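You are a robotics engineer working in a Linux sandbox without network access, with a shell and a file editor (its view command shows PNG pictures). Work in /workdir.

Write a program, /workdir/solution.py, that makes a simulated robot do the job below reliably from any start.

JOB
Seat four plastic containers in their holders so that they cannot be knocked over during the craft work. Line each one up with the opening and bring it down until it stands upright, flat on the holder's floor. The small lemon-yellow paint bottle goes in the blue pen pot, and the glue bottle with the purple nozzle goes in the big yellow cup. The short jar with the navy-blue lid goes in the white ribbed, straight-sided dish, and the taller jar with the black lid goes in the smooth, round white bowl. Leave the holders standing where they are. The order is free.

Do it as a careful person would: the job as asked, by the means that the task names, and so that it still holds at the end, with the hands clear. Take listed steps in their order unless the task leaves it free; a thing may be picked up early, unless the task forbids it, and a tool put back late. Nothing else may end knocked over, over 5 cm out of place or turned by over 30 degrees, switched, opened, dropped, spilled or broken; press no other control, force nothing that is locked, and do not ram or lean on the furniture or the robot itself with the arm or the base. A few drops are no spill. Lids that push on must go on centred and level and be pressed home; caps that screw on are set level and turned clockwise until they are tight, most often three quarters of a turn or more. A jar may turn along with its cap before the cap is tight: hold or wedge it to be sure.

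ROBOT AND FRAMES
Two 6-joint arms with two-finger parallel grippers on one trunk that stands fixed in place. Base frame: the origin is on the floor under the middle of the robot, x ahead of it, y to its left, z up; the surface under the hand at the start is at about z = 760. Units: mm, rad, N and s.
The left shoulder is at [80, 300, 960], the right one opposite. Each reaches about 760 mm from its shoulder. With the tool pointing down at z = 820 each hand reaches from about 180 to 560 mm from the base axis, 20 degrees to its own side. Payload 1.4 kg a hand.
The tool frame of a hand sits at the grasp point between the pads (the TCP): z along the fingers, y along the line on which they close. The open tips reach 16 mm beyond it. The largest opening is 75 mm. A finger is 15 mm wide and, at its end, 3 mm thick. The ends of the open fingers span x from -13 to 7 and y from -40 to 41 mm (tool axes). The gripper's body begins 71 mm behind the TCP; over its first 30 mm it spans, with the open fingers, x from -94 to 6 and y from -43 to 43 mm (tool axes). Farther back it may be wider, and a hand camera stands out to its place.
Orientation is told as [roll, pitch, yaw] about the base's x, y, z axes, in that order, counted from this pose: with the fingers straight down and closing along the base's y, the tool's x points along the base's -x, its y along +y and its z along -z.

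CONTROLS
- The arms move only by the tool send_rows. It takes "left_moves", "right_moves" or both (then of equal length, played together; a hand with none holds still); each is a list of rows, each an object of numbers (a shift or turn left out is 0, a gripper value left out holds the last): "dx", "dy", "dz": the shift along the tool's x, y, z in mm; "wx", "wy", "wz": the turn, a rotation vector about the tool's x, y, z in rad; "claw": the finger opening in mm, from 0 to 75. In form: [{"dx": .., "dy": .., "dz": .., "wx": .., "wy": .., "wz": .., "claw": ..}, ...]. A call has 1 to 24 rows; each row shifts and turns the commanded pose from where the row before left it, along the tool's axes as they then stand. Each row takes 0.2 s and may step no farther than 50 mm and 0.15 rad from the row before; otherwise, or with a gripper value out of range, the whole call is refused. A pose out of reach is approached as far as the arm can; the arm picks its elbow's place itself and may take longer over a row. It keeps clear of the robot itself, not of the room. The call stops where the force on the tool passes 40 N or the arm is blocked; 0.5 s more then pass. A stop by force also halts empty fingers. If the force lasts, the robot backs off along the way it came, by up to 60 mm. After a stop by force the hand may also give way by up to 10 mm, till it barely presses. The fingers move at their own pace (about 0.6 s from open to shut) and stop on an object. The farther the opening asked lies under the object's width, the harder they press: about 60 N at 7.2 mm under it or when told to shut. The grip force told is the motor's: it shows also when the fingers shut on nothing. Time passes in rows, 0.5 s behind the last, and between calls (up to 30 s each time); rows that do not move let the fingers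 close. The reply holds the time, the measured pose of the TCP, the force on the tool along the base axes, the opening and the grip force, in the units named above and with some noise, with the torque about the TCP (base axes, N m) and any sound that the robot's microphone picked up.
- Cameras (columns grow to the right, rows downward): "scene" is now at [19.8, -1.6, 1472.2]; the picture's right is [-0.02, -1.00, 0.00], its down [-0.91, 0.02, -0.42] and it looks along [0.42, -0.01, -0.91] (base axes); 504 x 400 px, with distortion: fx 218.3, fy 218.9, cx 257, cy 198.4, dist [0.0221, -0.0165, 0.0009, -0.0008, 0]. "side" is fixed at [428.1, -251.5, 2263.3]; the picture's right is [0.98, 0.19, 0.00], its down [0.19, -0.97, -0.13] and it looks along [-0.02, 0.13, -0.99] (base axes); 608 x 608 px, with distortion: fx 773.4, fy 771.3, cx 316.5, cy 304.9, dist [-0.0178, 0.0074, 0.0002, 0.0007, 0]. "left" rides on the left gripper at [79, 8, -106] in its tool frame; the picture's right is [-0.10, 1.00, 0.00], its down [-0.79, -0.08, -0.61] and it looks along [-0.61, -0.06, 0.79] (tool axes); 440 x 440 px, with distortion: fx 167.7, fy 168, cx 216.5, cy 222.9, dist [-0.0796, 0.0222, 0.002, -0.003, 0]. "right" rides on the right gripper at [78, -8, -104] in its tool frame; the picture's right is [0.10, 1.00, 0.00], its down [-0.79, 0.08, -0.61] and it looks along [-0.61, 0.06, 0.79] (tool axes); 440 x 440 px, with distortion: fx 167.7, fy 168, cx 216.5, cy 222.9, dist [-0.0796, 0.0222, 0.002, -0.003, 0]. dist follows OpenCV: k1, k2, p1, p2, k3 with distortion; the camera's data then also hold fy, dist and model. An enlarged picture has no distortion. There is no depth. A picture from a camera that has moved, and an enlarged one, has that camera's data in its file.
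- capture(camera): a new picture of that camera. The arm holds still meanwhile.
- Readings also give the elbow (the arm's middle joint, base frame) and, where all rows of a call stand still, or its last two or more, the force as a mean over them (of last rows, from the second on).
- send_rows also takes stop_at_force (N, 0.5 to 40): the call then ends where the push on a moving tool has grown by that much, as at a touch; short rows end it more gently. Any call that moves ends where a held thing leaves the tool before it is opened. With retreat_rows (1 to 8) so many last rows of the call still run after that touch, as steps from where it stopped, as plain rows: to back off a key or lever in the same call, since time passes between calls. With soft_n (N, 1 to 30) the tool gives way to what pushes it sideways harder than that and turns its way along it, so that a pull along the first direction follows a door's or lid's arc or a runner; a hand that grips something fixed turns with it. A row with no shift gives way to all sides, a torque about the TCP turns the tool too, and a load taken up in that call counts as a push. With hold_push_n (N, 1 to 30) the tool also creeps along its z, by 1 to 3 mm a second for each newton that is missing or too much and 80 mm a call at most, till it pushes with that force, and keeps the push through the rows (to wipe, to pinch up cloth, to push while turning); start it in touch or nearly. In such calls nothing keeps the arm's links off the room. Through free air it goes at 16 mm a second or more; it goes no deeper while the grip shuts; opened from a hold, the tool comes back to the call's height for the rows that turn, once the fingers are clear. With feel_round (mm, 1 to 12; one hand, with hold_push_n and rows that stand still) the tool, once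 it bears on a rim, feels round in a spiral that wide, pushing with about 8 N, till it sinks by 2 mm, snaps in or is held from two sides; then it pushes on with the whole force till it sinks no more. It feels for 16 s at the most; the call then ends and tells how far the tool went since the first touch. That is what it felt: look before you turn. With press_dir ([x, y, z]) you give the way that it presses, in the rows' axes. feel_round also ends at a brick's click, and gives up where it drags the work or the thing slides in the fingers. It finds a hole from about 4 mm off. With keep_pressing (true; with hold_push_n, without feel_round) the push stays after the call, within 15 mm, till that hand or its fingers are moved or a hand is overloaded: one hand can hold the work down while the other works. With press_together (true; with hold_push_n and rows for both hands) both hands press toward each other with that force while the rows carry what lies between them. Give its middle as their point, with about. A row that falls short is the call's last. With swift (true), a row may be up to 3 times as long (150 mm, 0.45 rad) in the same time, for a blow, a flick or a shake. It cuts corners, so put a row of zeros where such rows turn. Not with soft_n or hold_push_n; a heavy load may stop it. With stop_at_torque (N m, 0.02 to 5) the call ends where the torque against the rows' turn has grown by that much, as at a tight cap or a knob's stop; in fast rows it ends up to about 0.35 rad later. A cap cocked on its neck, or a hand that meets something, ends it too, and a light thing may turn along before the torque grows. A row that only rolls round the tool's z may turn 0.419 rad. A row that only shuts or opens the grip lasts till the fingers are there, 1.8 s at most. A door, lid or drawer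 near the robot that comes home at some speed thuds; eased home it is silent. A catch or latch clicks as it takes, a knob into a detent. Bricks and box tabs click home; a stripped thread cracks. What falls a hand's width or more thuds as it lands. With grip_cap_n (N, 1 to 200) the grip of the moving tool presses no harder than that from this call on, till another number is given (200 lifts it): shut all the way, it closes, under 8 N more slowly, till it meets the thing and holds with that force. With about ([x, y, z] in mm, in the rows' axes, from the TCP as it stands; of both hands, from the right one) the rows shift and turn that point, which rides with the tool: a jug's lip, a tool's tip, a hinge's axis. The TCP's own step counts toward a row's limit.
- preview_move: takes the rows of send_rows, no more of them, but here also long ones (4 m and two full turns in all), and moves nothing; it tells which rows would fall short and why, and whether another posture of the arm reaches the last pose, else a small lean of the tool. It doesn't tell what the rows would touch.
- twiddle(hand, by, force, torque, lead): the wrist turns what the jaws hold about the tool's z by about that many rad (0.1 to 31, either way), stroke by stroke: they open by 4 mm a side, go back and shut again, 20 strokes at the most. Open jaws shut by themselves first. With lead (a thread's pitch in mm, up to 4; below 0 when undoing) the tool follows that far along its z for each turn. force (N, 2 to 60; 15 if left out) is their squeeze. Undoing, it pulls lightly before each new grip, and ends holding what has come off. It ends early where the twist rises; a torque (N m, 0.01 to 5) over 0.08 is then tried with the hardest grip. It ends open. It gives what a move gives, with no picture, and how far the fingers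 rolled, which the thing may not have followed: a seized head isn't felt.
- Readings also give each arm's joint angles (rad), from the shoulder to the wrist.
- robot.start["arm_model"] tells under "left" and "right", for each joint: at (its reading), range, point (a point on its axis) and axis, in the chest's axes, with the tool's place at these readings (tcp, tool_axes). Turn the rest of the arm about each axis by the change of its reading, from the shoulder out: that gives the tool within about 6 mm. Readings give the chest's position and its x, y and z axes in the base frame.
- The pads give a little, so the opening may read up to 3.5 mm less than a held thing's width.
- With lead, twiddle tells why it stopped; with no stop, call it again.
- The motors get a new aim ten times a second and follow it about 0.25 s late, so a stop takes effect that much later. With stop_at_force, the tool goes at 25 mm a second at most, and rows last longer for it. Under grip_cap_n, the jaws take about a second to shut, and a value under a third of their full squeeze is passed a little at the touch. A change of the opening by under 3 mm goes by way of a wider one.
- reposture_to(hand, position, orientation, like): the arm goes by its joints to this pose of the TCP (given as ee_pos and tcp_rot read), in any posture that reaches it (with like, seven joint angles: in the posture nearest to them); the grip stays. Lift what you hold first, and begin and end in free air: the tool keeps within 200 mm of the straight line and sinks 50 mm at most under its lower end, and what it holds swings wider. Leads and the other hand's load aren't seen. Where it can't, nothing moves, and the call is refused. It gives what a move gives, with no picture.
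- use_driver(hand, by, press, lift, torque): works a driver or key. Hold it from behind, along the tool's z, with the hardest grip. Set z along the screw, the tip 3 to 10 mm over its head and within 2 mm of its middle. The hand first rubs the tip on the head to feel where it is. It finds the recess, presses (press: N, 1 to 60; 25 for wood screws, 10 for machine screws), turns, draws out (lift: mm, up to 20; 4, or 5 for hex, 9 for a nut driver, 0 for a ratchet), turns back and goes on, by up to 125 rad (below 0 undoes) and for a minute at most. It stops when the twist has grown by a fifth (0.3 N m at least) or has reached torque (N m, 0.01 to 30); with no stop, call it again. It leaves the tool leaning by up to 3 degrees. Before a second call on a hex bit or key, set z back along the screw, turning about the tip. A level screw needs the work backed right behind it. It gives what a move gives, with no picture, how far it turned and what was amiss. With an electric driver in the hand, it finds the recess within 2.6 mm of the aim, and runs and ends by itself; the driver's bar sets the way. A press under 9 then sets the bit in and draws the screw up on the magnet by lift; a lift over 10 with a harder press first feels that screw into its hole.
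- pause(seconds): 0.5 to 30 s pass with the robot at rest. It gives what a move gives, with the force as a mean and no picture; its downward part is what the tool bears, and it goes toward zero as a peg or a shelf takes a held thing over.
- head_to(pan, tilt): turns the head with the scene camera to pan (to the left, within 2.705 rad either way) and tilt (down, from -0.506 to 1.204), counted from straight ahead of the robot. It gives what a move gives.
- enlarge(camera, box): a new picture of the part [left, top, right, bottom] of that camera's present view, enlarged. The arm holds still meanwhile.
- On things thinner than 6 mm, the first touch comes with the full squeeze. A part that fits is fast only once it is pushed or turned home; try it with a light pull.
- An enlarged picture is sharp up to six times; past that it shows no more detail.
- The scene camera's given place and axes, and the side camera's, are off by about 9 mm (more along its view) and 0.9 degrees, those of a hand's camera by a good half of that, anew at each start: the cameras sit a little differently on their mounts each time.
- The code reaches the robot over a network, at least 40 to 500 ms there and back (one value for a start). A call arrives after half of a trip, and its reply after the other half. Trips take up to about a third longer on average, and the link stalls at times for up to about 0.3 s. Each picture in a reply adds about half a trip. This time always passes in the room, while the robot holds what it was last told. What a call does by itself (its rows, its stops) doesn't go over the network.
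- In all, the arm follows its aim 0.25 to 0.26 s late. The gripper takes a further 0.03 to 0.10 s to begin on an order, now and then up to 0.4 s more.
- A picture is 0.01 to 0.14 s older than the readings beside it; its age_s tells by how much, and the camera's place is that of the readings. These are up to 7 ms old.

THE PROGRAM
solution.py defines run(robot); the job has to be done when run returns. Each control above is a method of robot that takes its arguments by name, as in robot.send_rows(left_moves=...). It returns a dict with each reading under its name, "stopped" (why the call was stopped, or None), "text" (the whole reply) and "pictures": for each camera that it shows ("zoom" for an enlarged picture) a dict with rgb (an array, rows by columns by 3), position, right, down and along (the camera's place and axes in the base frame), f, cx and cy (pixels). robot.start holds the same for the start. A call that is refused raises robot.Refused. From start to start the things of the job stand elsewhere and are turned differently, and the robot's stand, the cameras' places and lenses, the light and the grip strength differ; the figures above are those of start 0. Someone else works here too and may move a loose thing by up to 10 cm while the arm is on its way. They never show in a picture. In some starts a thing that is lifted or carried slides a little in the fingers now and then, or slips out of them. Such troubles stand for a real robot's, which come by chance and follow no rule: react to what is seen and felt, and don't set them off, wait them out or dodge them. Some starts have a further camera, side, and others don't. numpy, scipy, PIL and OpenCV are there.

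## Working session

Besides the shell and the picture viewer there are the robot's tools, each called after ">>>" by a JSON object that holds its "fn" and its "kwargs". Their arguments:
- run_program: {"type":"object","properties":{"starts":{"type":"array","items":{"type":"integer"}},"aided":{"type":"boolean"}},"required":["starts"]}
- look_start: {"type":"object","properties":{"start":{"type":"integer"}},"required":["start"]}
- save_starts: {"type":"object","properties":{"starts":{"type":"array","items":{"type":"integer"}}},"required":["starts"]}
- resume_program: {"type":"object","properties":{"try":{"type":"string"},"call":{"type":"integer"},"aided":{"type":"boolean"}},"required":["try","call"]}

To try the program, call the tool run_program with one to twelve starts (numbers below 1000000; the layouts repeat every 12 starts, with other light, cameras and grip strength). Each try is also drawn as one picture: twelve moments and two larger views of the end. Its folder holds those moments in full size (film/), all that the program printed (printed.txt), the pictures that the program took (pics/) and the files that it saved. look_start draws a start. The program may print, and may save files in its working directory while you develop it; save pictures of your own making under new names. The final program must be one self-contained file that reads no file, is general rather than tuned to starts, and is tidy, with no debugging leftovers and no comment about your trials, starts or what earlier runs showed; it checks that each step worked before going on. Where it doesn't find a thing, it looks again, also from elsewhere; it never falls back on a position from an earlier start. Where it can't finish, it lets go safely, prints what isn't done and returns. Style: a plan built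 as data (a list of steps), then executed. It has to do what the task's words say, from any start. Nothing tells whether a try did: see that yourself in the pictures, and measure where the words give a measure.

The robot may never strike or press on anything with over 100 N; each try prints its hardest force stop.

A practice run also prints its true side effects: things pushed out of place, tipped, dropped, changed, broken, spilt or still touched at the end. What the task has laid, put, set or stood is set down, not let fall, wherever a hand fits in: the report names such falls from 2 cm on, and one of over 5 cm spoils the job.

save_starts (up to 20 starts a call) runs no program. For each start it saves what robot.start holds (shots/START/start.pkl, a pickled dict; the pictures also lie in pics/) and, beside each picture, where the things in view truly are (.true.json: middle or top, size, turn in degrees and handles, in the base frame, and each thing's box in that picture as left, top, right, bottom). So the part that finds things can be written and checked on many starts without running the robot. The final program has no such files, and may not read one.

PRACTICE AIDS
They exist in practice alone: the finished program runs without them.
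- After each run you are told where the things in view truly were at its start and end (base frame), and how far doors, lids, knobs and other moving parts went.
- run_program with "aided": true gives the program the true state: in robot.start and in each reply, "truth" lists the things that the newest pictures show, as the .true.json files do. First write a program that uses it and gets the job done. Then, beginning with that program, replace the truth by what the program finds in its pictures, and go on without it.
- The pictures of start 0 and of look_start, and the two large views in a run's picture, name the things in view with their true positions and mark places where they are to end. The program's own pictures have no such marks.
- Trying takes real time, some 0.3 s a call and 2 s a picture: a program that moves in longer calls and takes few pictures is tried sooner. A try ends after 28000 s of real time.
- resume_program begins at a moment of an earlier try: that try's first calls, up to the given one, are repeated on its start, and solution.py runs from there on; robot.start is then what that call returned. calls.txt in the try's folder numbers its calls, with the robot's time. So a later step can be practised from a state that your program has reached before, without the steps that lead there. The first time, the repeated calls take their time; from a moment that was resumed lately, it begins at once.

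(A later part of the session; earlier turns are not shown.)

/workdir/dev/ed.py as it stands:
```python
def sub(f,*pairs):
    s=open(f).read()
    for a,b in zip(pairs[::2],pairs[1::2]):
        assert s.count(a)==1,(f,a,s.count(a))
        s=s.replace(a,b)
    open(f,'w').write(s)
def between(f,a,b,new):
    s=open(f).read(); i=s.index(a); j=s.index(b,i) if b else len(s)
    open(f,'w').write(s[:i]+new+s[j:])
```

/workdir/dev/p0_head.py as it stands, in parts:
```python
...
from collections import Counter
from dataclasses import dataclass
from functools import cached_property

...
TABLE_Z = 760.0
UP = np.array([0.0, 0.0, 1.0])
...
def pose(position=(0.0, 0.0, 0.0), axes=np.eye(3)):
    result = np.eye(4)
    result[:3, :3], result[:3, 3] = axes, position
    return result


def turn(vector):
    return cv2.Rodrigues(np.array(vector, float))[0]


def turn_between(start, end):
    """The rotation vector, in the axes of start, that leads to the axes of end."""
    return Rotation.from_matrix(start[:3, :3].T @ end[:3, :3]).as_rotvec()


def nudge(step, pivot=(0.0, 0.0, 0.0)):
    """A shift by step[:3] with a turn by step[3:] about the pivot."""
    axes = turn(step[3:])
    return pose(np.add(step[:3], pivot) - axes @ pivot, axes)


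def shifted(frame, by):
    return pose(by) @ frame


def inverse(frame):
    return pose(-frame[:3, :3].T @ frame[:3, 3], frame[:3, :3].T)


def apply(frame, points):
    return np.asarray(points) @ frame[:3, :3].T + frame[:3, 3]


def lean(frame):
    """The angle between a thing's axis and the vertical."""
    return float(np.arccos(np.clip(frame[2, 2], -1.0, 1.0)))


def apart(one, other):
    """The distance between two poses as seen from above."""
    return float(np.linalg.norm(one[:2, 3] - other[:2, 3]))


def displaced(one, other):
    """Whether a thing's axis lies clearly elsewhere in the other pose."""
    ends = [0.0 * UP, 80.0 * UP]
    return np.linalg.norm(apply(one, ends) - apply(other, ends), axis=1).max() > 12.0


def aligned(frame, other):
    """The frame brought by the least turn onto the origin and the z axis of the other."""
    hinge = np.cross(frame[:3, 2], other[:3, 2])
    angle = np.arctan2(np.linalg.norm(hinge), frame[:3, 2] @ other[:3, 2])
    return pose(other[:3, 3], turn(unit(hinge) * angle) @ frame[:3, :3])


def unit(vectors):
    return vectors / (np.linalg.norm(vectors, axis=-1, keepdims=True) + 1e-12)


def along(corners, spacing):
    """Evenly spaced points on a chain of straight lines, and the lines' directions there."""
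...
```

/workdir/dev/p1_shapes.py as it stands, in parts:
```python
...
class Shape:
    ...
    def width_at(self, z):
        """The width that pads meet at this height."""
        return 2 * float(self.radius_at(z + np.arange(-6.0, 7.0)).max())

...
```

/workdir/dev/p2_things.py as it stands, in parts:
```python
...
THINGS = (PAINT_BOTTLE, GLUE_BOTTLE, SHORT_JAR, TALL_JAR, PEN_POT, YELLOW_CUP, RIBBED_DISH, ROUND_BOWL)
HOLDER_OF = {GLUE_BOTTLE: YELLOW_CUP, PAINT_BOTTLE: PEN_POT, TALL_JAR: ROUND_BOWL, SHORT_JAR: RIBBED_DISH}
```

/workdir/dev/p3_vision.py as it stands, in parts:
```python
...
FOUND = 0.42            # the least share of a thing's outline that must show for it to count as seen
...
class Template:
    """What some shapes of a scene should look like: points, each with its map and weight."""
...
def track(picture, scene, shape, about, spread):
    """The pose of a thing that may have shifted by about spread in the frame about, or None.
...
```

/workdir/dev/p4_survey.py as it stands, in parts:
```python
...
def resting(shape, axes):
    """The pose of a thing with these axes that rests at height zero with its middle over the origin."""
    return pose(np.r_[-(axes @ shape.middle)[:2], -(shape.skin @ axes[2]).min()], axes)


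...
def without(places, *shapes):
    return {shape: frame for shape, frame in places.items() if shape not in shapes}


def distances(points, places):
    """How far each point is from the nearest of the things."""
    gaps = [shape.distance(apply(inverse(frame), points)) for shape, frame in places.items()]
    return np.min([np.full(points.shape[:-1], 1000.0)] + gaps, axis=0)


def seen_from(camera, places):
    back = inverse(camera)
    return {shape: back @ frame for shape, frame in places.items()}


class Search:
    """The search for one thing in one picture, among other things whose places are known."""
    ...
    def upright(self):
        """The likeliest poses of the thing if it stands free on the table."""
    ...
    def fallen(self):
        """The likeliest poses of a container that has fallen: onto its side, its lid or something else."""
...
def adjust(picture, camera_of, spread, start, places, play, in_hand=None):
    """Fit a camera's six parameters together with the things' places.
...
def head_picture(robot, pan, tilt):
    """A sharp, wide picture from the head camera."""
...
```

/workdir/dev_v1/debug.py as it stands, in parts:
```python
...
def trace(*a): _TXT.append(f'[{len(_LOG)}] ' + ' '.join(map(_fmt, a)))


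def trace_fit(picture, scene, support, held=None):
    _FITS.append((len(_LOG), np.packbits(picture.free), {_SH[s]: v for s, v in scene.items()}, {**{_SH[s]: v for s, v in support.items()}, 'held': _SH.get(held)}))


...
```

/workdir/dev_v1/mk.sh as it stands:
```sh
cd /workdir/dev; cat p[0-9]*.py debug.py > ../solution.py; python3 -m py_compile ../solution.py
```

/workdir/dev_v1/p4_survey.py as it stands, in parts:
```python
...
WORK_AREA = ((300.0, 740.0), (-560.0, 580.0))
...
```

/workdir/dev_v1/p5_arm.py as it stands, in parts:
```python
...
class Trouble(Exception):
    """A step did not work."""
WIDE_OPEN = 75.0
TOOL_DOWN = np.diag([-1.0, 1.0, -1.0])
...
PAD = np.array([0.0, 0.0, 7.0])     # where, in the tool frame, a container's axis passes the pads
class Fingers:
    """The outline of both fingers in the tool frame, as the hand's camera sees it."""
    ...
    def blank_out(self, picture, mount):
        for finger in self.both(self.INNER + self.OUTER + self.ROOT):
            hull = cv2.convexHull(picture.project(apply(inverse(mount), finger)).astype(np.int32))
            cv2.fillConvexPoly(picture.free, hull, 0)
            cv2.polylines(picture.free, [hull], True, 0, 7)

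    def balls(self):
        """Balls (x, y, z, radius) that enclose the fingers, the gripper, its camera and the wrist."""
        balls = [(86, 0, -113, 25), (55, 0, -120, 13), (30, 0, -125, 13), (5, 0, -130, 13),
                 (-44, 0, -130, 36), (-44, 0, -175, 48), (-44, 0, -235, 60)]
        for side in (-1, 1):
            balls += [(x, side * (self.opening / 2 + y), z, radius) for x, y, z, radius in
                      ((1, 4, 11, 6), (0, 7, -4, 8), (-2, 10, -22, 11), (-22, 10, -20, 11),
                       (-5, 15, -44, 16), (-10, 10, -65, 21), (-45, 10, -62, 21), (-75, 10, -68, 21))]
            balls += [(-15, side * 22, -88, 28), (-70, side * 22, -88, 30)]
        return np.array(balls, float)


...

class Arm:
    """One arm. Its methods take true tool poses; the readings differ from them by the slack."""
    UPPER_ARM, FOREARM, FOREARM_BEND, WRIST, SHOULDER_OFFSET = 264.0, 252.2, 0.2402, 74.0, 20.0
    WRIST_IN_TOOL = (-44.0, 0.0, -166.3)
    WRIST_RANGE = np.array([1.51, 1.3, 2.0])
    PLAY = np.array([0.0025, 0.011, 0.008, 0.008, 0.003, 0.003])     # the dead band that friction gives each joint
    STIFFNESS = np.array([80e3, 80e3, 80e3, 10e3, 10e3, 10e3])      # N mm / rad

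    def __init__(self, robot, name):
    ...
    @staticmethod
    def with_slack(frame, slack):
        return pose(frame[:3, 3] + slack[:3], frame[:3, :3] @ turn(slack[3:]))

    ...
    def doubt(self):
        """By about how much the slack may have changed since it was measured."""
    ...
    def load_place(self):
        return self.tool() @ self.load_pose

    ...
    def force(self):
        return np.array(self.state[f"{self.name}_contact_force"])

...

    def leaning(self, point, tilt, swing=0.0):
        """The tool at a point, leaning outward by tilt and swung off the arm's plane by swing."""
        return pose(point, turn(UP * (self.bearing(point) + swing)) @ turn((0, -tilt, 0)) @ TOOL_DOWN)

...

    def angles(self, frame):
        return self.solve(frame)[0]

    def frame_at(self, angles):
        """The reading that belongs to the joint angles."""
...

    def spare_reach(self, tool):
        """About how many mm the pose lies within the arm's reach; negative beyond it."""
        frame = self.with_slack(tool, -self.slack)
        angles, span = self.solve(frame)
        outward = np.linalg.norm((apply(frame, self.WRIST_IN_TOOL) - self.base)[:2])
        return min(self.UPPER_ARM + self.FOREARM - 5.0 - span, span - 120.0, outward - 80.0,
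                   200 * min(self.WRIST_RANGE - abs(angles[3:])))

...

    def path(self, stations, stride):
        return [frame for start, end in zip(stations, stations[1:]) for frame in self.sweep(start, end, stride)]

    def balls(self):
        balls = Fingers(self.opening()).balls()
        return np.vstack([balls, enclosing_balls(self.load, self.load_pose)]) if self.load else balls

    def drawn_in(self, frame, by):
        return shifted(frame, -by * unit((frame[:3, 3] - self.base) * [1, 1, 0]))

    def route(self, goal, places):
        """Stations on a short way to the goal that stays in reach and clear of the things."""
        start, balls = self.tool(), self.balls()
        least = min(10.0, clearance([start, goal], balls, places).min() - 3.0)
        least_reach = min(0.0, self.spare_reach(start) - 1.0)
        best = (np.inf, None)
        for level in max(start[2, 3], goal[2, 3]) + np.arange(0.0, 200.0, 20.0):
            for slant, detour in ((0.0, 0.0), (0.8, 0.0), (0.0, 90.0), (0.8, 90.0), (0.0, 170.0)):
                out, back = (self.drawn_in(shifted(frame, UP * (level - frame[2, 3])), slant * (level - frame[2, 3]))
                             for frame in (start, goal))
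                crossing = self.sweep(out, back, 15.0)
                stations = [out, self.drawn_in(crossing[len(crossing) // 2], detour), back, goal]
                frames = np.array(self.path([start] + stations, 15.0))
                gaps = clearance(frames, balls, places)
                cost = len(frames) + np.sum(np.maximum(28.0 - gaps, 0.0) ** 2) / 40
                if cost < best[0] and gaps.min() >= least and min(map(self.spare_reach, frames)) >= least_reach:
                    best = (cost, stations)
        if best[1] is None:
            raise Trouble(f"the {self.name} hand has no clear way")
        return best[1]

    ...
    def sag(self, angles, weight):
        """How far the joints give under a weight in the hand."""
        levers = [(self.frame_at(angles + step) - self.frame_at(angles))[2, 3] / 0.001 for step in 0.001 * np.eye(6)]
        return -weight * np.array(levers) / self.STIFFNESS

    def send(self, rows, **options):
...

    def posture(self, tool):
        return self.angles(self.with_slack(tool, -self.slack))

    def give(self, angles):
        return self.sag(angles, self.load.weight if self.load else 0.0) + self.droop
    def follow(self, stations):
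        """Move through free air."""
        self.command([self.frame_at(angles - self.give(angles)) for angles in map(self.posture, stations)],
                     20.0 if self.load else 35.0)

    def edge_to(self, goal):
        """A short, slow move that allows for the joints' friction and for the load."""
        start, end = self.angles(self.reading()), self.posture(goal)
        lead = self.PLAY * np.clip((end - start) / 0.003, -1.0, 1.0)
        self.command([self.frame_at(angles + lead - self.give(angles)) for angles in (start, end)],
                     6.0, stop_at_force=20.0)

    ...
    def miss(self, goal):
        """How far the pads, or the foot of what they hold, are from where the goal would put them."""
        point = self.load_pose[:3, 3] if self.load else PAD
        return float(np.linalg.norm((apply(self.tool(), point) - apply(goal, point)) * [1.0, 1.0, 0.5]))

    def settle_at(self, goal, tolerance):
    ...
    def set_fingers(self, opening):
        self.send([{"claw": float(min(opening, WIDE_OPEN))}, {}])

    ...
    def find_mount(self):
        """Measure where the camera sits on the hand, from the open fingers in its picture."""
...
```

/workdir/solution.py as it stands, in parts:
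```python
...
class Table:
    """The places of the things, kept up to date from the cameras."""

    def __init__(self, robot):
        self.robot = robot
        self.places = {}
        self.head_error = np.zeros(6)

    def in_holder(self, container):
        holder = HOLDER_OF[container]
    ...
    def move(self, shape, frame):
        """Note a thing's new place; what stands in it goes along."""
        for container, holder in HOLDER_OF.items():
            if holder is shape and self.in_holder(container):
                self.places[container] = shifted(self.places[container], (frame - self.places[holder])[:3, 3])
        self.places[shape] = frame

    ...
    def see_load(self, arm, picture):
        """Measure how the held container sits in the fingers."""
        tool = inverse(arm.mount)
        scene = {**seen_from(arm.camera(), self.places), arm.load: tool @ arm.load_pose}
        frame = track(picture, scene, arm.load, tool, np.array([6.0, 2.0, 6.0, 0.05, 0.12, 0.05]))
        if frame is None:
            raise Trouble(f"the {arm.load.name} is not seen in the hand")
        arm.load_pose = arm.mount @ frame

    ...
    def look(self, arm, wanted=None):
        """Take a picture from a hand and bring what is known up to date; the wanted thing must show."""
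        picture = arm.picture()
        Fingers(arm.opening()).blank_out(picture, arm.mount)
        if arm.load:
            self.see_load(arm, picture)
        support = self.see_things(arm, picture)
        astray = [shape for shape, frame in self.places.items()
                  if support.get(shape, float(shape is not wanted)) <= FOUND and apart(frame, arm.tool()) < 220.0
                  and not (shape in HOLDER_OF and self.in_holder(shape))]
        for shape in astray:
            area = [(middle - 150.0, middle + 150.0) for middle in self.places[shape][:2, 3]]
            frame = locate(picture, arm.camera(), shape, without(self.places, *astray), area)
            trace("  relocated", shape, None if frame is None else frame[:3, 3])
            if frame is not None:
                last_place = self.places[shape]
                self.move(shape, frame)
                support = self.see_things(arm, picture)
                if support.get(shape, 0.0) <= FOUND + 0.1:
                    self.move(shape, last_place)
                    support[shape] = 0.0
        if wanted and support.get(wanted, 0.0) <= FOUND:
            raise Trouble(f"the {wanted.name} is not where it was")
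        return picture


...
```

```bash
cd /workdir/dev; python3 - <<'E'
from ed import *
between('p5_arm.py','    def balls(self):\n        """Balls (x, y, z, radius) that enclose','class Arm:','''    def paired(self, balls):
        return np.array([(x, side * (self.opening / 2 + y), z, radius) for side in (-1, 1) for x, y, z, radius in balls])

    def tips(self):
        """Balls (x, y, z, radius) that stand for the fingertips."""
        return self.paired(((4, 1, 14, 3), (-3, 1, 13, 3), (4, 2, 5, 3), (-11, 2, 4, 3), (3, 3, -5, 4), (-18, 3, -5, 4)))

    def hand(self):
        """Balls that enclose the rest of the fingers, the gripper, its camera and the wrist."""
        fingers = self.paired(((0, 6, -18, 7), (-22, 6, -18, 8), (-3, 9, -31, 10), (-30, 9, -31, 11),
                               (-5, 15, -46, 14), (-10, 10, -65, 21), (-45, 10, -62, 21), (-75, 10, -68, 21)))
        gripper = [(x, y, -88, 29) for x in (-15, -70) for y in (-22, 22)]
        camera = [(86, 0, -113, 25), (55, 0, -120, 13), (30, 0, -125, 13), (5, 0, -130, 13)]
        wrist = [(-44, 0, -130, 36), (-44, 0, -175, 48), (-44, 0, -235, 60)]
        return np.vstack([fingers, gripper, camera, wrist])


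def clearance(tools, balls, places):
    """For each tool pose, the least distance of the balls it carries from the table and the things."""
    centres = balls[:, :3] @ np.swapaxes(tools[..., :3, :3], -1, -2) + tools[..., None, :3, 3]
    return (np.minimum(centres[..., 2] - TABLE_Z, distances(centres, places)) - balls[:, 3]).min(axis=-1)


def backed_off(tools, rise, back=0.0):
    """Tool poses drawn up along the faces of the pads by rise, and back along the fingers."""
    across, result = tools[..., :3, 1], tools.copy()
    result[..., :3, 3] += rise * unit(UP - across * across[..., 2:]) - back * tools[..., :3, 2]
    return result


''')
between('p5_arm.py','    def leaning(self','    def angles(self','''    def station(self, bearing, outward, height, tilt):
        """The tool at a bearing to the arm's own side and a height over the table, leaning outward by tilt."""
        frame = pose((outward, 0.0, TABLE_Z + height - self.base[2]), turn((0.0, -tilt, 0.0)) @ TOOL_DOWN)
        return pose(self.base, turn(UP * bearing * self.side)) @ frame

    def parked(self):
        return self.station(1.1, 260.0, 280.0, 0.6)

    def solve(self, frames):
        """The joint angles that give readings, and about how many mm these lie within the arm's reach."""
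        x, y, z = np.moveaxis(frames[..., :3, :3] @ self.WRIST_IN_TOOL + frames[..., :3, 3] - self.base, -1, 0)
        bearing, outward = np.arctan2(y, x), np.hypot(x, y)
        ahead, left, up = np.moveaxis(frames[..., :3, :3], (-2, -1), (0, 1))
        ahead, left = np.cos(bearing) * ahead + np.sin(bearing) * left, np.cos(bearing) * left - np.sin(bearing) * ahead
        slope = np.arctan2(up[2], ahead[2])
        x, z = outward - self.WRIST * np.cos(slope) - self.SHOULDER_OFFSET, z - self.WRIST * np.sin(slope)
        span, rise = np.hypot(x, z), np.arctan2(z, x)
        upper, lower = (np.arccos(np.clip((span ** 2 + near ** 2 - far ** 2) / (2 * span * near), -1.0, 1.0))
                        for near, far in ((self.UPPER_ARM, self.FOREARM), (self.FOREARM, self.UPPER_ARM)))
        across = np.sin(slope) * ahead - np.cos(slope) * up
        angles = np.stack([bearing, -rise - upper, upper + lower, rise - lower - self.FOREARM_BEND - slope,
                           np.arcsin(np.clip(left[2], -1.0, 1.0)), np.arctan2(-across[1], across[0])], axis=-1)
        limits = [self.UPPER_ARM + self.FOREARM - 5.0 - span, span - 120.0, x - 20.0,
                  200 * np.min(self.WRIST_RANGE - abs(angles[..., 3:]), axis=-1)]
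        return angles, np.min(limits, axis=0)

''')
between('p5_arm.py','    def spare_reach(self','    def path(self','''    def posture(self, tools):
        return self.angles(self.with_slack(tools, -self.slack))

    def spare_reach(self, tools):
        return self.solve(self.with_slack(tools, -self.slack))[1]

    def sweep(self, start, end, stride):
        """Poses from start to end, at most stride apart, on an arc about the shoulder."""
        ends = []
        for frame in (start, end):
            bearing = self.bearing(frame[:3, 3])
            local = inverse(pose(self.base, turn(UP * bearing))) @ frame
            ends.append(np.r_[local[:3, 3], bearing, Rotation.from_matrix(local[:3, :3] @ TOOL_DOWN).as_euler("YXZ")])
        change = ends[1] - ends[0]
        length = max(np.hypot(np.linalg.norm(change[:3]), change[3] * max(ends[0][0], ends[1][0])),
                     300.0 * abs(change[3:]).sum())
        return [pose(self.base, turn(UP * way[3])) @ pose(way[:3], Rotation.from_euler("YXZ", way[4:]).as_matrix() @ TOOL_DOWN)
                for way in np.linspace(*ends, int(length / stride) + 2)[1:]]

''')
between('p5_arm.py','    def balls(self):\n        balls = F','    def drawn_in','''    def balls(self):
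        """Balls in the tool frame that stand for the hand and what it holds."""
        fingers = Fingers(self.opening())
        skin = apply(self.load_pose, self.load.skin) if self.load else np.zeros((0, 3))
        return np.vstack([fingers.tips(), fingers.hand(), np.c_[skin, np.full(len(skin), 2.0)]])

''')
sub('p5_arm.py','return pose(frame[:3, 3] + slack[:3], frame[:3, :3] @ turn(slack[3:]))','return pose(slack[:3]) @ frames @ pose(axes=turn(slack[3:]))',
'def with_slack(frame, slack)','def with_slack(frames, slack)',
'''    def angles(self, frame):
        return self.solve(frame)[0]''','''    def angles(self, frames):
        return self.solve(frames)[0]''',
'least = min(10.0, clearance([start, goal], balls, places).min() - 3.0)','least = np.clip(clearance(np.array([start, goal]), balls, places).min() - 3.0, 0.5, 10.0)',
'gaps.min() >= least and min(map(self.spare_reach, frames)) >= least_reach','gaps[1:].min() >= least and self.spare_reach(frames).min() >= least_reach',
'''        levers = [(self.frame_at(angles + step) - self.frame_at(angles))[2, 3] / 0.001 for step in 0.001 * np.eye(6)]
        return -weight * np.array(levers) / self.STIFFNESS
''','''        point = apply(self.load_pose, 0.85 * self.load.middle) if self.load else PAD
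        heights = np.array([apply(self.frame_at(angles + step), point)[2] for step in 0.001 * np.eye(7, 6)])
        return weight * (heights[6] - heights[:6]) / 0.001 / self.STIFFNESS
''',
'''    def posture(self, tool):
        return self.angles(self.with_slack(tool, -self.slack))

''','')
E
cat > p6_map.py <<'E'
# ---------------------------------------------------------------- what is known of the table

HEAD_VIEWS = ((0.0, 0.95), (0.35, 1.0), (-0.35, 1.0))
CERTAIN = FOUND + 0.1
LARGEST_FIRST = sorted(THINGS, key=lambda shape: -shape.height * shape.radius)


class Table:
    """The places of the things, kept up to date from the cameras."""

    def __init__(self, robot):
        self.robot = robot
        self.places = {}            # the last known pose of each thing that is not in a hand
        self.homes = {}             # where each thing was first seen
        self.missing = set(THINGS)  # the things that are not known to be at their places
        self.head_error = np.zeros(6)

    def in_holder(self, container):
        holder = HOLDER_OF.get(container)
        return (container in self.places and holder in self.places
                and apart(self.places[container], self.places[holder]) < 0.8 * holder.bore)

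    def put(self, shape, frame):
        """Note a thing's new place; what stands in it goes along."""
        for container, holder in HOLDER_OF.items():
            if holder is shape and self.in_holder(container):
                self.places[container] = shifted(self.places[container], (frame - self.places[holder])[:3, 3])
        self.places[shape] = frame
        self.homes.setdefault(shape, frame[:2, 3])
        self.missing.discard(shape)

    def take(self, shape):
        self.missing.add(shape)
        return self.places.pop(shape)

    def spots(self):
        """Points that are surely on the table, since they lie between things that stood on it."""
        homes = list(self.homes.values())
        return np.array([(*(2 * one + other) / 3, TABLE_Z) for one in homes for other in homes])

    # The head camera.

    def guesses(self, search, thorough):
        shape = search.shape
        last = [self.places[shape]] if shape in self.places else []
        if thorough:
            return last + search.upright() + (search.fallen() if shape in HOLDER_OF else [])
        if shape not in self.homes:
            return search.upright()
        return [] if shape in self.missing else last

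    def survey_from(self, pan, tilt, sought):
        """Check the known places, then search for those of the sought things that are not there."""
        picture = head_picture(self.robot, pan, tilt)
        spread = np.array([0.0, 0.0, 15.0, 0.02, 0.02, 0.0])

        def camera_of(change):
            return nudge(self.head_error + change, picture.camera[:3, 3]) @ picture.camera

        found = {}
        for shapes, thorough, least in ((THINGS, False, CERTAIN), (sought, True, FOUND)):
            for shape in LARGEST_FIRST:
                if shape in shapes and shape not in found:
                    search = Search(picture, camera_of(0.0), shape, found)
                    frame = search.best(self.guesses(search, thorough))
                    if frame is not None:
                        found[shape] = frame
            change, found, support = adjust(picture, camera_of, spread, np.zeros(6), found, 30.0)
            trace_fit(picture, seen_from(camera_of(change), found), support)
            self.head_error = self.head_error + change
            found = {shape: frame for shape, frame in found.items() if support.get(shape, 0.0) > least}
            trace("survey", self.head_error[2], np.degrees(self.head_error[3:5]), support)
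            if sought <= set(found):
                break
        for shape in sorted(found, key=lambda shape: shape in HOLDER_OF):
            self.put(shape, found[shape])
            trace_place(shape, found[shape])
        return sought - set(found)

    def survey(self):
        """Map the table with the head camera, from further directions if something is missing."""
        sought = set(THINGS)
        for pan, tilt in HEAD_VIEWS:
            sought = {shape for shape in self.survey_from(pan, tilt, sought) if not self.in_holder(shape)}
            if not sought:
                break
        self.missing |= sought

    # The hands' cameras.

    def see_load(self, arm, picture):
        """Measure how the held container sits in the fingers; it may have slid, or swung about the pads."""
        tool, spread = inverse(arm.mount), np.array([7.0, 2.0, 7.0, 0.05, 0.14, 0.05])
        for swing in (0.0, 0.35, -0.35, 0.7, -0.7, 1.05, -1.05, 1.4, -1.4):
            expected = tool @ nudge((0.0, 0.0, 0.0, 0.0, swing, 0.0), PAD) @ arm.load_pose
            frame = track(picture, {**seen_from(arm.camera(), self.places), arm.load: expected}, arm.load, tool, spread)
            if frame is not None:
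                arm.load_pose = arm.mount @ frame
                return
        raise Trouble(f"the {arm.load.name} is not seen in the hand")

    def see_things(self, arm, picture, places):
        """Fit the hand's true pose and the places to a picture. Gives the things that showed."""
        reading = picture.camera @ inverse(arm.told_mount)
        in_hand = {arm.load: inverse(arm.mount) @ arm.load_pose} if arm.load else {}
        spread = arm.doubt()

        def camera_of(change):
            return arm.with_slack(reading, arm.slack + change) @ arm.mount

        template = Template(picture, {**seen_from(camera_of(0.0), places), **in_hand}, places)
        step = template.search(inverse(arm.mount), spread)
        results = [adjust(picture, camera_of, spread, start, places, 1.5, in_hand)
                   for start in (np.zeros(6), -np.r_[reading[:3, :3] @ step[:3], step[3:]])]
        change, fitted, support = max(results, key=lambda result: sum(share ** 2 for share in result[2].values())
                                      - 0.005 * np.sum((result[0] / spread) ** 2))
        trace("  table", arm.slack[:3] + change[:3], np.degrees(arm.slack[3:] + change[3:]), support)
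        trace_fit(picture, {**seen_from(camera_of(change), fitted), **in_hand}, {**support, **{s: 1.0 for s in in_hand}}, arm.load)
        shown = {shape: share > (FOUND if places[shape] is self.places.get(shape) else CERTAIN)
                 and np.all(abs(change) < 5 * spread) for shape, share in support.items()}
        if any(shown.values()):
            arm.slack, arm.last_look = arm.slack + change, reading
        for shape in sorted(filter(shown.get, shown), key=lambda shape: shape in HOLDER_OF):
            self.put(shape, fitted[shape])
            trace_place(shape, fitted[shape])
        return shown

    def look(self, arm, wanted=None, sought=()):
        """Take a picture from a hand and bring what is known up to date.

        The wanted thing must show, at its place or near it. The sought things are searched for everywhere.
        """
        picture = arm.picture()
        Fingers(arm.opening()).blank_out(picture, arm.mount)
        if arm.load:
            self.see_load(arm, picture)
        shown = self.see_things(arm, picture, dict(self.places))
        areas = {shape: frame[:2, 3] + [[-150.0], [150.0]] for shape, frame in self.places.items()
                 if not shown.get(shape, shape is not wanted) and apart(frame, arm.tool()) < 220.0
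                 and (shape is wanted or not self.in_holder(shape))}
        areas.update({shape: WORK_AREA for shape in sought if not shown.get(shape)})
        for shape, area in areas.items():
            search = Search(picture, arm.camera(), shape, without(self.places, *areas), area)
            frame = search.best(self.guesses(search, True) if shape in (wanted, *sought) else search.upright())
            trace("  relocated", shape, None if frame is None else frame[:3, 3])
            if frame is not None:
                shown = self.see_things(arm, picture, {**self.places, shape: frame})
        if wanted and not shown.get(wanted):
            self.missing.add(wanted)
            raise Trouble(f"the {wanted.name} is not where it was")
        return picture


E
cat > p7_planner.py <<'E'
# ---------------------------------------------------------------- choosing how to move a container

HOVER, STAND_OFF, OVER_RIM = 35.0, 60.0, 18.0
LOOSE = 10.0        # how much the fingers open to let go
UPRIGHT, LYING = 0.0, np.pi / 2
HEADINGS = np.array([pose(axes=turn(UP * angle)) for angle in np.radians(np.arange(0, 360, 10))])
TILTS = np.array([pose(axes=turn((0.0, -angle, 0.0)) @ TOOL_DOWN) for angle in np.radians([35, 45, *range(-170, 181, 10)])])


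@dataclass
class Grip:
    arm: Arm
    tool: np.ndarray        # the tool's pose in the container's frame
    opening: float          # of the fingers on their way in
    width: float            # of the container between the pads
    cost: float


@dataclass
class Transfer:
    grip: Grip
    goal: np.ndarray        # the container's pose at the end
    cost: float
    holder: Shape = None    # none for a place on the table


def shortage(room, enough):
    """A cost that grows without bound as the room runs out."""
    return np.where(room > 0.0, 300.0 * np.maximum(enough / np.maximum(room, 1e-6) - 1.0, 0.0), np.inf)


def strain(arm, stations, opening, others):
    """How awkward it is to pass through the stations; each is an array of tool poses, one for each option."""
    stations, fingers = np.array(stations), Fingers(opening)
    angles = arm.posture(stations[0])
    tilt = np.pi / 2 - arm.FOREARM_BEND - angles[..., 1:4].sum(axis=-1)
    costs = 150.0 * np.sum(angles[..., 4:] ** 2, axis=-1) + 500.0 * (tilt - 0.65) ** 2
    costs += shortage(arm.spare_reach(stations).min(axis=0), 25.0) + shortage(-stations[0][..., 2, 2] - 0.3, 0.1)
    open_ = np.isfinite(costs)
    costs[open_] += (shortage(clearance(stations[:, open_], fingers.tips(), others).min(axis=0) + 2.5, 12.0)
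                     + shortage(clearance(stations[0][open_], fingers.tips(), {}) - 2.0, 6.0)
                     + shortage(clearance(stations[:, open_], fingers.hand(), others).min(axis=0), 30.0))
    return costs


def transfers(container, grips, attitude, spots, rise, others):
    """For each spot, the best way to put a container down there from the given height, or None."""
    best = [None] * len(spots)
    for grip in grips:
        rolled = pose(axes=turn((attitude, 0.0, 0.0))) @ HEADINGS[::18 if container.oval else 1]
        frame = resting(container, rolled[np.argmin((rolled @ grip.tool)[:, 2, 2])][:3, :3])
        goals = np.array([pose(spot) @ HEADINGS @ frame for spot in spots])
        tools = goals @ grip.tool
        costs = grip.cost + strain(grip.arm, [tools, shifted(tools, UP * rise)], grip.width + LOOSE, others)
        for spot, heading in enumerate(costs.argmin(axis=1)):
            if costs[spot, heading] < (best[spot].cost if best[spot] else np.inf):
                best[spot] = Transfer(grip, goals[spot, heading], costs[spot, heading])
    return best


class Planner:
    """The ways to move one container among the other things."""

    def __init__(self, arms, table, container):
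        self.arms, self.table, self.container = arms, table, container
        self.others = without(table.places, container)

    def grips(self, place):
        """The ways to take the container from a place: the best direction for each tilt and height."""
        container, grips = self.container, []
        for rank, height in enumerate(container.grip_heights):
            width = container.width_at(height)
            options = pose(UP * height) @ HEADINGS @ TILTS[:, None] @ pose(-PAD)
            options = options[clearance(shifted(options[:, 0], 1e4 * UP), Fingers(WIDE_OPEN).hand(),
                                        {container: pose(1e4 * UP)}) > 1.0]
            tools = place @ options
            stations = [tools, backed_off(tools, HOVER / 2), backed_off(tools, HOVER), backed_off(tools, HOVER, STAND_OFF)]
            openings = (WIDE_OPEN, min(width + 12.0, WIDE_OPEN))
            for arm in self.arms:
                costs = np.array([strain(arm, stations, opening, self.others) + 400.0 * (rank + narrow)
                                  for narrow, opening in enumerate(openings)])
                for tilt in np.flatnonzero(np.isfinite(costs).any(axis=(0, 2))):
                    narrow, heading = np.unravel_index(costs[:, tilt].argmin(), costs[:, tilt].shape)
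                    grips.append(Grip(arm, options[tilt, heading], openings[narrow], width, costs[narrow, tilt, heading]))
        return grips

    def into_holder(self, grips):
        """The best way to seat the container, gripped near its top with the camera looking from the side."""
        holder = HOLDER_OF[self.container]
        if holder in self.table.missing:
            return None
        grips = [grip for grip in grips if 0.3 < np.arctan2(-grip.tool[2, 0], -grip.tool[2, 2]) < 1.1
                 and apply(grip.tool, PAD)[2] + holder.floor > holder.height - 10.0]
        seat = self.others[holder][:3, 3] + UP * holder.floor
        transfer, = transfers(self.container, grips, UPRIGHT, [seat], holder.height - holder.floor + OVER_RIM + 10.0,
                              without(self.others, holder))
        return transfer and replace(transfer, holder=holder)

    def onto_table(self, grips, place, attitude):
        """The best way to put the container on a free spot from which the job can go on."""
        container = self.container
        extent = np.hypot(container.radius, np.sin(attitude) * container.height / 2)
        spots = self.table.spots()
        room = np.min([distances(spots + UP * z, self.others) for z in range(0, 160, 25)], axis=0) - extent
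        spots, room = spots[room > 8.0], room[room > 8.0]
        surcharges = shortage(room - 8.0, 30.0) + np.linalg.norm(spots - place[:3, 3], axis=1)
        options = [replace(transfer, cost=transfer.cost + surcharge) for transfer, surcharge
                   in zip(transfers(container, grips, attitude, spots, 60.0, self.others), surcharges) if transfer]
        options = sorted(options, key=cost_of)[:12]
        for option in options:
            grips = self.grips(option.goal)
            sequel = self.into_holder(grips) if attitude == UPRIGHT else transfers(
                container, grips, UPRIGHT, [(*option.goal[:2, 3], TABLE_Z)], 60.0, self.others)[0]
            option.cost += sequel.cost if sequel else DEAD_END
        return min(options, key=cost_of, default=None)

    def best(self, grips, place):
        """Into the holder if that can be done; else onto the table, standing or at least lying better."""
        seating = self.into_holder(grips) if lean(place) < 0.8 else None
        if seating and seating.cost < AWKWARD:
            return seating
        options = [seating, self.onto_table(grips, place, UPRIGHT)]
        if not any(options) and lean(place) > 0.8:
            options.append(self.onto_table(grips, place, LYING))
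        return min((option for option in options if option and option.cost < DEAD_END), key=cost_of, default=None)


E
python3 - <<'E'
import sys; sys.path.insert(0,'/workdir/dev')
from ed import *
sub('p7_planner.py','UPRIGHT, LYING = 0.0, np.pi / 2\n','UPRIGHT, LYING = 0.0, np.pi / 2\nAWKWARD, DEAD_END = 3e3, 1e5    # costs\n','def shortage(room','def cost_of(option):\n    return option.cost\n\n\ndef shortage(room')
sub('p0_head.py','import dataclass\n','import dataclass, replace\n')
E
git mv 2>/dev/null; rm p7_job.py; cat > p8_job.py <<'E'
# ---------------------------------------------------------------- the steps of the job

def check_seat(container, frame, holder_frame):
    holder = HOLDER_OF[container]
    if apart(frame, holder_frame) > holder.bore - container.radius + 5.0:
        raise Trouble(f"the {container.name} is not in the {holder.name}")
    if frame[2, 3] - TABLE_Z > holder.floor + 7.0:
        raise Trouble(f"the {container.name} is not all the way down in the {holder.name}")
    if lean(frame) > np.radians(5.0):
        raise Trouble(f"the {container.name} leans in the {holder.name}")


class Job:
    """The steps that a plan is made of. Each takes the container concerned and raises Trouble if it fails."""

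    def __init__(self, robot):
        self.arms = [Arm(robot, "left"), Arm(robot, "right")]
        self.table = Table(robot)
        self.seated = set()
        self.arm = None         # the arm that is out over the table
        self.transfer = None    # what that arm is doing
        self.origin = None      # the container's pose when the transfer was chosen

    # Looking.

    def clear_view(self, _):
        """Raise both hands and swing them aside; measure how their cameras sit."""
        for arm in self.arms:
            arm.follow([arm.drawn_in(shifted(arm.tool(), UP * 105.0), 8.0), arm.parked()])
            if not arm.find_mount():
                arm.follow([arm.station(0.0, 260.0, 280.0, 1.1)])
                arm.find_mount()
                arm.follow([arm.parked()])

    def survey(self, _):
        self.table.survey()
        self.seated = set(filter(self.table.in_holder, self.seated))

    def find(self, container):
        """Look from the hands for a container or its holder that the head camera has missed."""
        for shape in (HOLDER_OF[container], container):
            for arm in self.arms:
                for bearing in (0.2, -0.25, -0.7):
                    if shape in self.table.missing:
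                        self.arm = arm
                        arm.follow(arm.route(arm.station(bearing, 430.0, 255.0, 0.45), self.table.places))
                        self.table.look(arm, sought=[shape])
                self.withdraw(container)
            if shape in self.table.missing:
                raise Trouble(f"the {shape.name} was not found")

    # Choosing.

    def present_grip(self):
        return replace(self.transfer.grip, tool=inverse(self.arm.load_pose), cost=0.0)

    def choose(self, container):
        """Choose the grip, unless the container is in the hand already, and where the container goes."""
        planner = Planner(self.arms, self.table, container)
        if self.holding():
            transfer = planner.best([self.present_grip()], self.arm.load_place())
        else:
            self.origin = self.table.places[container]
            transfer = planner.best(planner.grips(self.origin), self.origin)
        if not transfer:
            raise Trouble(f"no hand has the room and the reach to move the {container.name}")
        if self.arm not in (None, transfer.grip.arm):
            raise Trouble(f"the {container.name} is now better placed for the other hand")
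        self.transfer = transfer
        trace_transfer(transfer)

    def choose_spot(self, container):
        planner = Planner(self.arms, self.table, container)
        grips, place = [self.present_grip()], self.arm.load_place()
        transfer = planner.onto_table(grips, place, UPRIGHT) or planner.onto_table(grips, place, LYING)
        if not transfer:
            raise Trouble(f"there is no free spot for the {container.name}")
        self.transfer = transfer
        trace_transfer(transfer)

    # Where the tool has to be, and getting there.

    def holding(self):
        return bool(self.arm and self.arm.load)

    def at_container(self, container, rise=0.0, back=0.0):
        return backed_off(aligned(self.origin, self.table.places[container]) @ self.transfer.grip.tool, rise, back)

    def at_goal(self, rise):
        """The tool's pose with the held container straight over where it is to go."""
        transfer, held = self.transfer, self.arm.load_pose
        holder = transfer.holder
        goal = shifted(self.table.places[holder], UP * holder.floor) if holder else transfer.goal
        return aligned(transfer.goal @ transfer.grip.tool @ held, shifted(goal, UP * rise)) @ inverse(held)

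    def depth(self):
        """How far the container goes down inside the holder."""
        holder = self.transfer.holder
        return holder.height - holder.floor if holder else 10.0

    def travel(self, container, goal_of, wanted):
        """Go to a pose near the wanted thing; choose anew if that has been moved meanwhile."""
        for _ in range(4):
            expected = self.table.places.get(wanted)
            self.arm.follow(self.arm.route(goal_of(), self.table.places))
            self.table.look(self.arm, wanted)
            if wanted and displaced(expected, self.table.places[wanted]):
                self.choose(container)
            elif self.arm.miss(goal_of()) < 30.0:
                return
        raise Trouble(f"the {self.arm.name} hand does not get to its place")

    def line_up(self, goal_of, wanted, tolerance):
        """Edge to a pose near the wanted thing, looking after every move."""
        arm, expected = self.arm, self.table.places.get(wanted)
        for _ in range(4):
            arm.settle_at(goal_of(), 0.7 * tolerance)
            self.table.look(arm, wanted)
            if wanted and displaced(expected, self.table.places[wanted]):
                raise Trouble(f"the {wanted.name} has moved")
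            trace(" miss", (arm.tool() - goal_of())[:3, 3], np.degrees(turn_between(goal_of(), arm.tool())), arm.miss(goal_of()), arm.opening())
            if arm.miss(goal_of()) < tolerance:
                return
        if arm.miss(goal_of()) > 2 * tolerance:
            raise Trouble(f"the {arm.name} hand does not line up")

    # Taking a container.

    def approach(self, container):
        self.arm = self.transfer.grip.arm
        self.travel(container, lambda: self.at_container(container, HOVER, STAND_OFF), container)
        self.arm.set_fingers(self.transfer.grip.opening)
        self.line_up(lambda: self.at_container(container, HOVER), container, 4.0)

    def grasp(self, container):
        arm = self.arm
        self.line_up(lambda: self.at_container(container), container, 2.2)
        arm.set_fingers(0.0)
        trace(" closed", arm.opening(), arm.state[arm.name + "_grasp_force"])
        if abs(arm.opening() - self.transfer.grip.width) > 6.0:
            raise Trouble(f"the fingers did not close on the {container.name}")
        arm.load, arm.held_at = container, arm.opening()
        arm.load_pose = inverse(arm.tool()) @ self.table.take(container)

    def lift(self, container):
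        """Raise the container off the table, and over the rim of a holder that it is in."""
        arm = self.arm
        skin = apply(arm.load_place(), container.skin)
        rims = [shape.height for shape, frame in self.table.places.items()
                if np.linalg.norm(skin[:, :2] - frame[:2, 3], axis=1).min() < shape.bore]
        arm.edge_to(shifted(arm.tool(), UP * max(TABLE_Z + max(rims, default=10.0) + 15.0 - skin[:, 2].min(), 5.0)))
        self.table.look(arm)

    def check_hold(self, container):
        pads = apply(inverse(self.arm.load_pose), PAD)
        if np.linalg.norm(pads - apply(self.transfer.grip.tool, PAD)) > 13.0:
            raise Trouble(f"the {container.name} has slid too far to be carried")

    # Putting it down.

    def carry(self, container):
        self.travel(container, lambda: self.at_goal(self.depth() + OVER_RIM), self.transfer.holder)
        self.line_up(lambda: self.at_goal(self.depth() + 10.0), self.transfer.holder, 4.0)

    def lower(self, container):
        arm, holder = self.arm, self.transfer.holder
        for rise in np.arange(15.0, self.depth() - 10.0, 50.0)[::-1]:
            self.line_up(lambda: self.at_goal(rise), holder, 3.0)
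        arm.touch_down(self.at_goal(0.0 if holder else 6.0), 30.0)
        if holder:
            self.table.look(arm, holder)
            trace("  rest", arm.load_place()[:3, 3] - self.table.places[holder][:3, 3], np.degrees(lean(arm.load_place())), arm.force())
            check_seat(container, arm.load_place(), self.table.places[holder])

    def sink(self, container):
        """Lower the container onto whatever is under it."""
        self.arm.touch_down(self.arm.tool(), apply(self.arm.load_place(), container.middle)[2] - TABLE_Z)

    def release(self, _):
        """Loosen the fingers and draw them up."""
        arm = self.arm
        if self.holding():
            self.table.put(arm.load, arm.load_place())
            arm.load = None
        if arm:
            arm.set_fingers(arm.opening() + LOOSE)
            goals = [backed_off(arm.tool(), rise) for rise in (45.0, 30.0, 15.0)]
            arm.edge_to(next((goal for goal in goals if arm.spare_reach(goal) > 0.0), arm.tool()))

    def inspect(self, container):
        """See that the container, let go, stands upright on its holder's floor."""
        arm, table, holder = self.arm, self.table, self.transfer.holder
        if holder:
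            picture = table.look(arm, holder)
            scene = seen_from(arm.camera(), table.places)
            frame = track(picture, scene, container, scene[container], np.array([4.0, 4.0, 3.0, 0.08, 0.08, 0.03]))
            if frame is None:
                raise Trouble(f"the {container.name} is not seen in the {holder.name}")
            frame = arm.camera() @ frame
            trace("  seat", (frame - table.places[holder])[:3, 3], np.degrees(lean(frame)))
            check_seat(container, frame, table.places[holder])
            table.put(container, aligned(frame, pose(frame[:3, 3])))
            self.seated.add(container)

    def withdraw(self, _):
        if self.arm:
            self.arm.follow(self.arm.route(self.arm.parked(), self.table.places))
            self.arm.set_fingers(WIDE_OPEN)
            self.arm = None


E
cat > p9_plan.py <<'E'
# ---------------------------------------------------------------- the plan

PREPARE = (Job.clear_view, Job.survey)
TRANSFER = (Job.find, Job.choose, Job.approach, Job.grasp, Job.lift, Job.check_hold,
            Job.carry, Job.lower, Job.release, Job.inspect, Job.withdraw, Job.survey)
SET_ASIDE = (Job.lift, Job.choose_spot, Job.carry, Job.lower, Job.release)
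PUT_DOWN = (Job.sink,)
GET_CLEAR = (Job.release, Job.withdraw, Job.survey)
TRIES = 10      # transfers for each container


def steps(actions, container=None):
    return [(action, container) for action in actions]


def execute(job, plan):
    """Carry out the steps up to the first that fails. Gives whether all worked."""
    for action, container in plan:
        trace(action.__name__.upper(), container)
        try:
            action(job, container)
        except Trouble as trouble:
            print(f"{action.__name__}: {trouble}")
            trace("TROUBLE", trouble)
            return False
    return True


def recover(job):
    """Set down what is held, get the hand clear and see how things stand."""
    for actions in (SET_ASIDE, PUT_DOWN):
        if job.holding():
            execute(job, steps(actions, job.arm.load))
    for step in steps(GET_CLEAR):
        execute(job, [step])


def run(robot):
    job, tries = Job(robot), Counter()
    plan = [steps(PREPARE)] + [steps(TRANSFER, container) for container in HOLDER_OF]
    while plan:
        for stage in plan:
            if not execute(job, stage):
                recover(job)
        left = [container for container in HOLDER_OF if container not in job.seated]
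        tries.update(left)
        plan = [steps(TRANSFER, container) for container in left if tries[container] < TRIES]
    for container in left:
        print(f"Not done: the {container.name} is not seated in the {HOLDER_OF[container].name}.")
E
```

```text
(no output)
```

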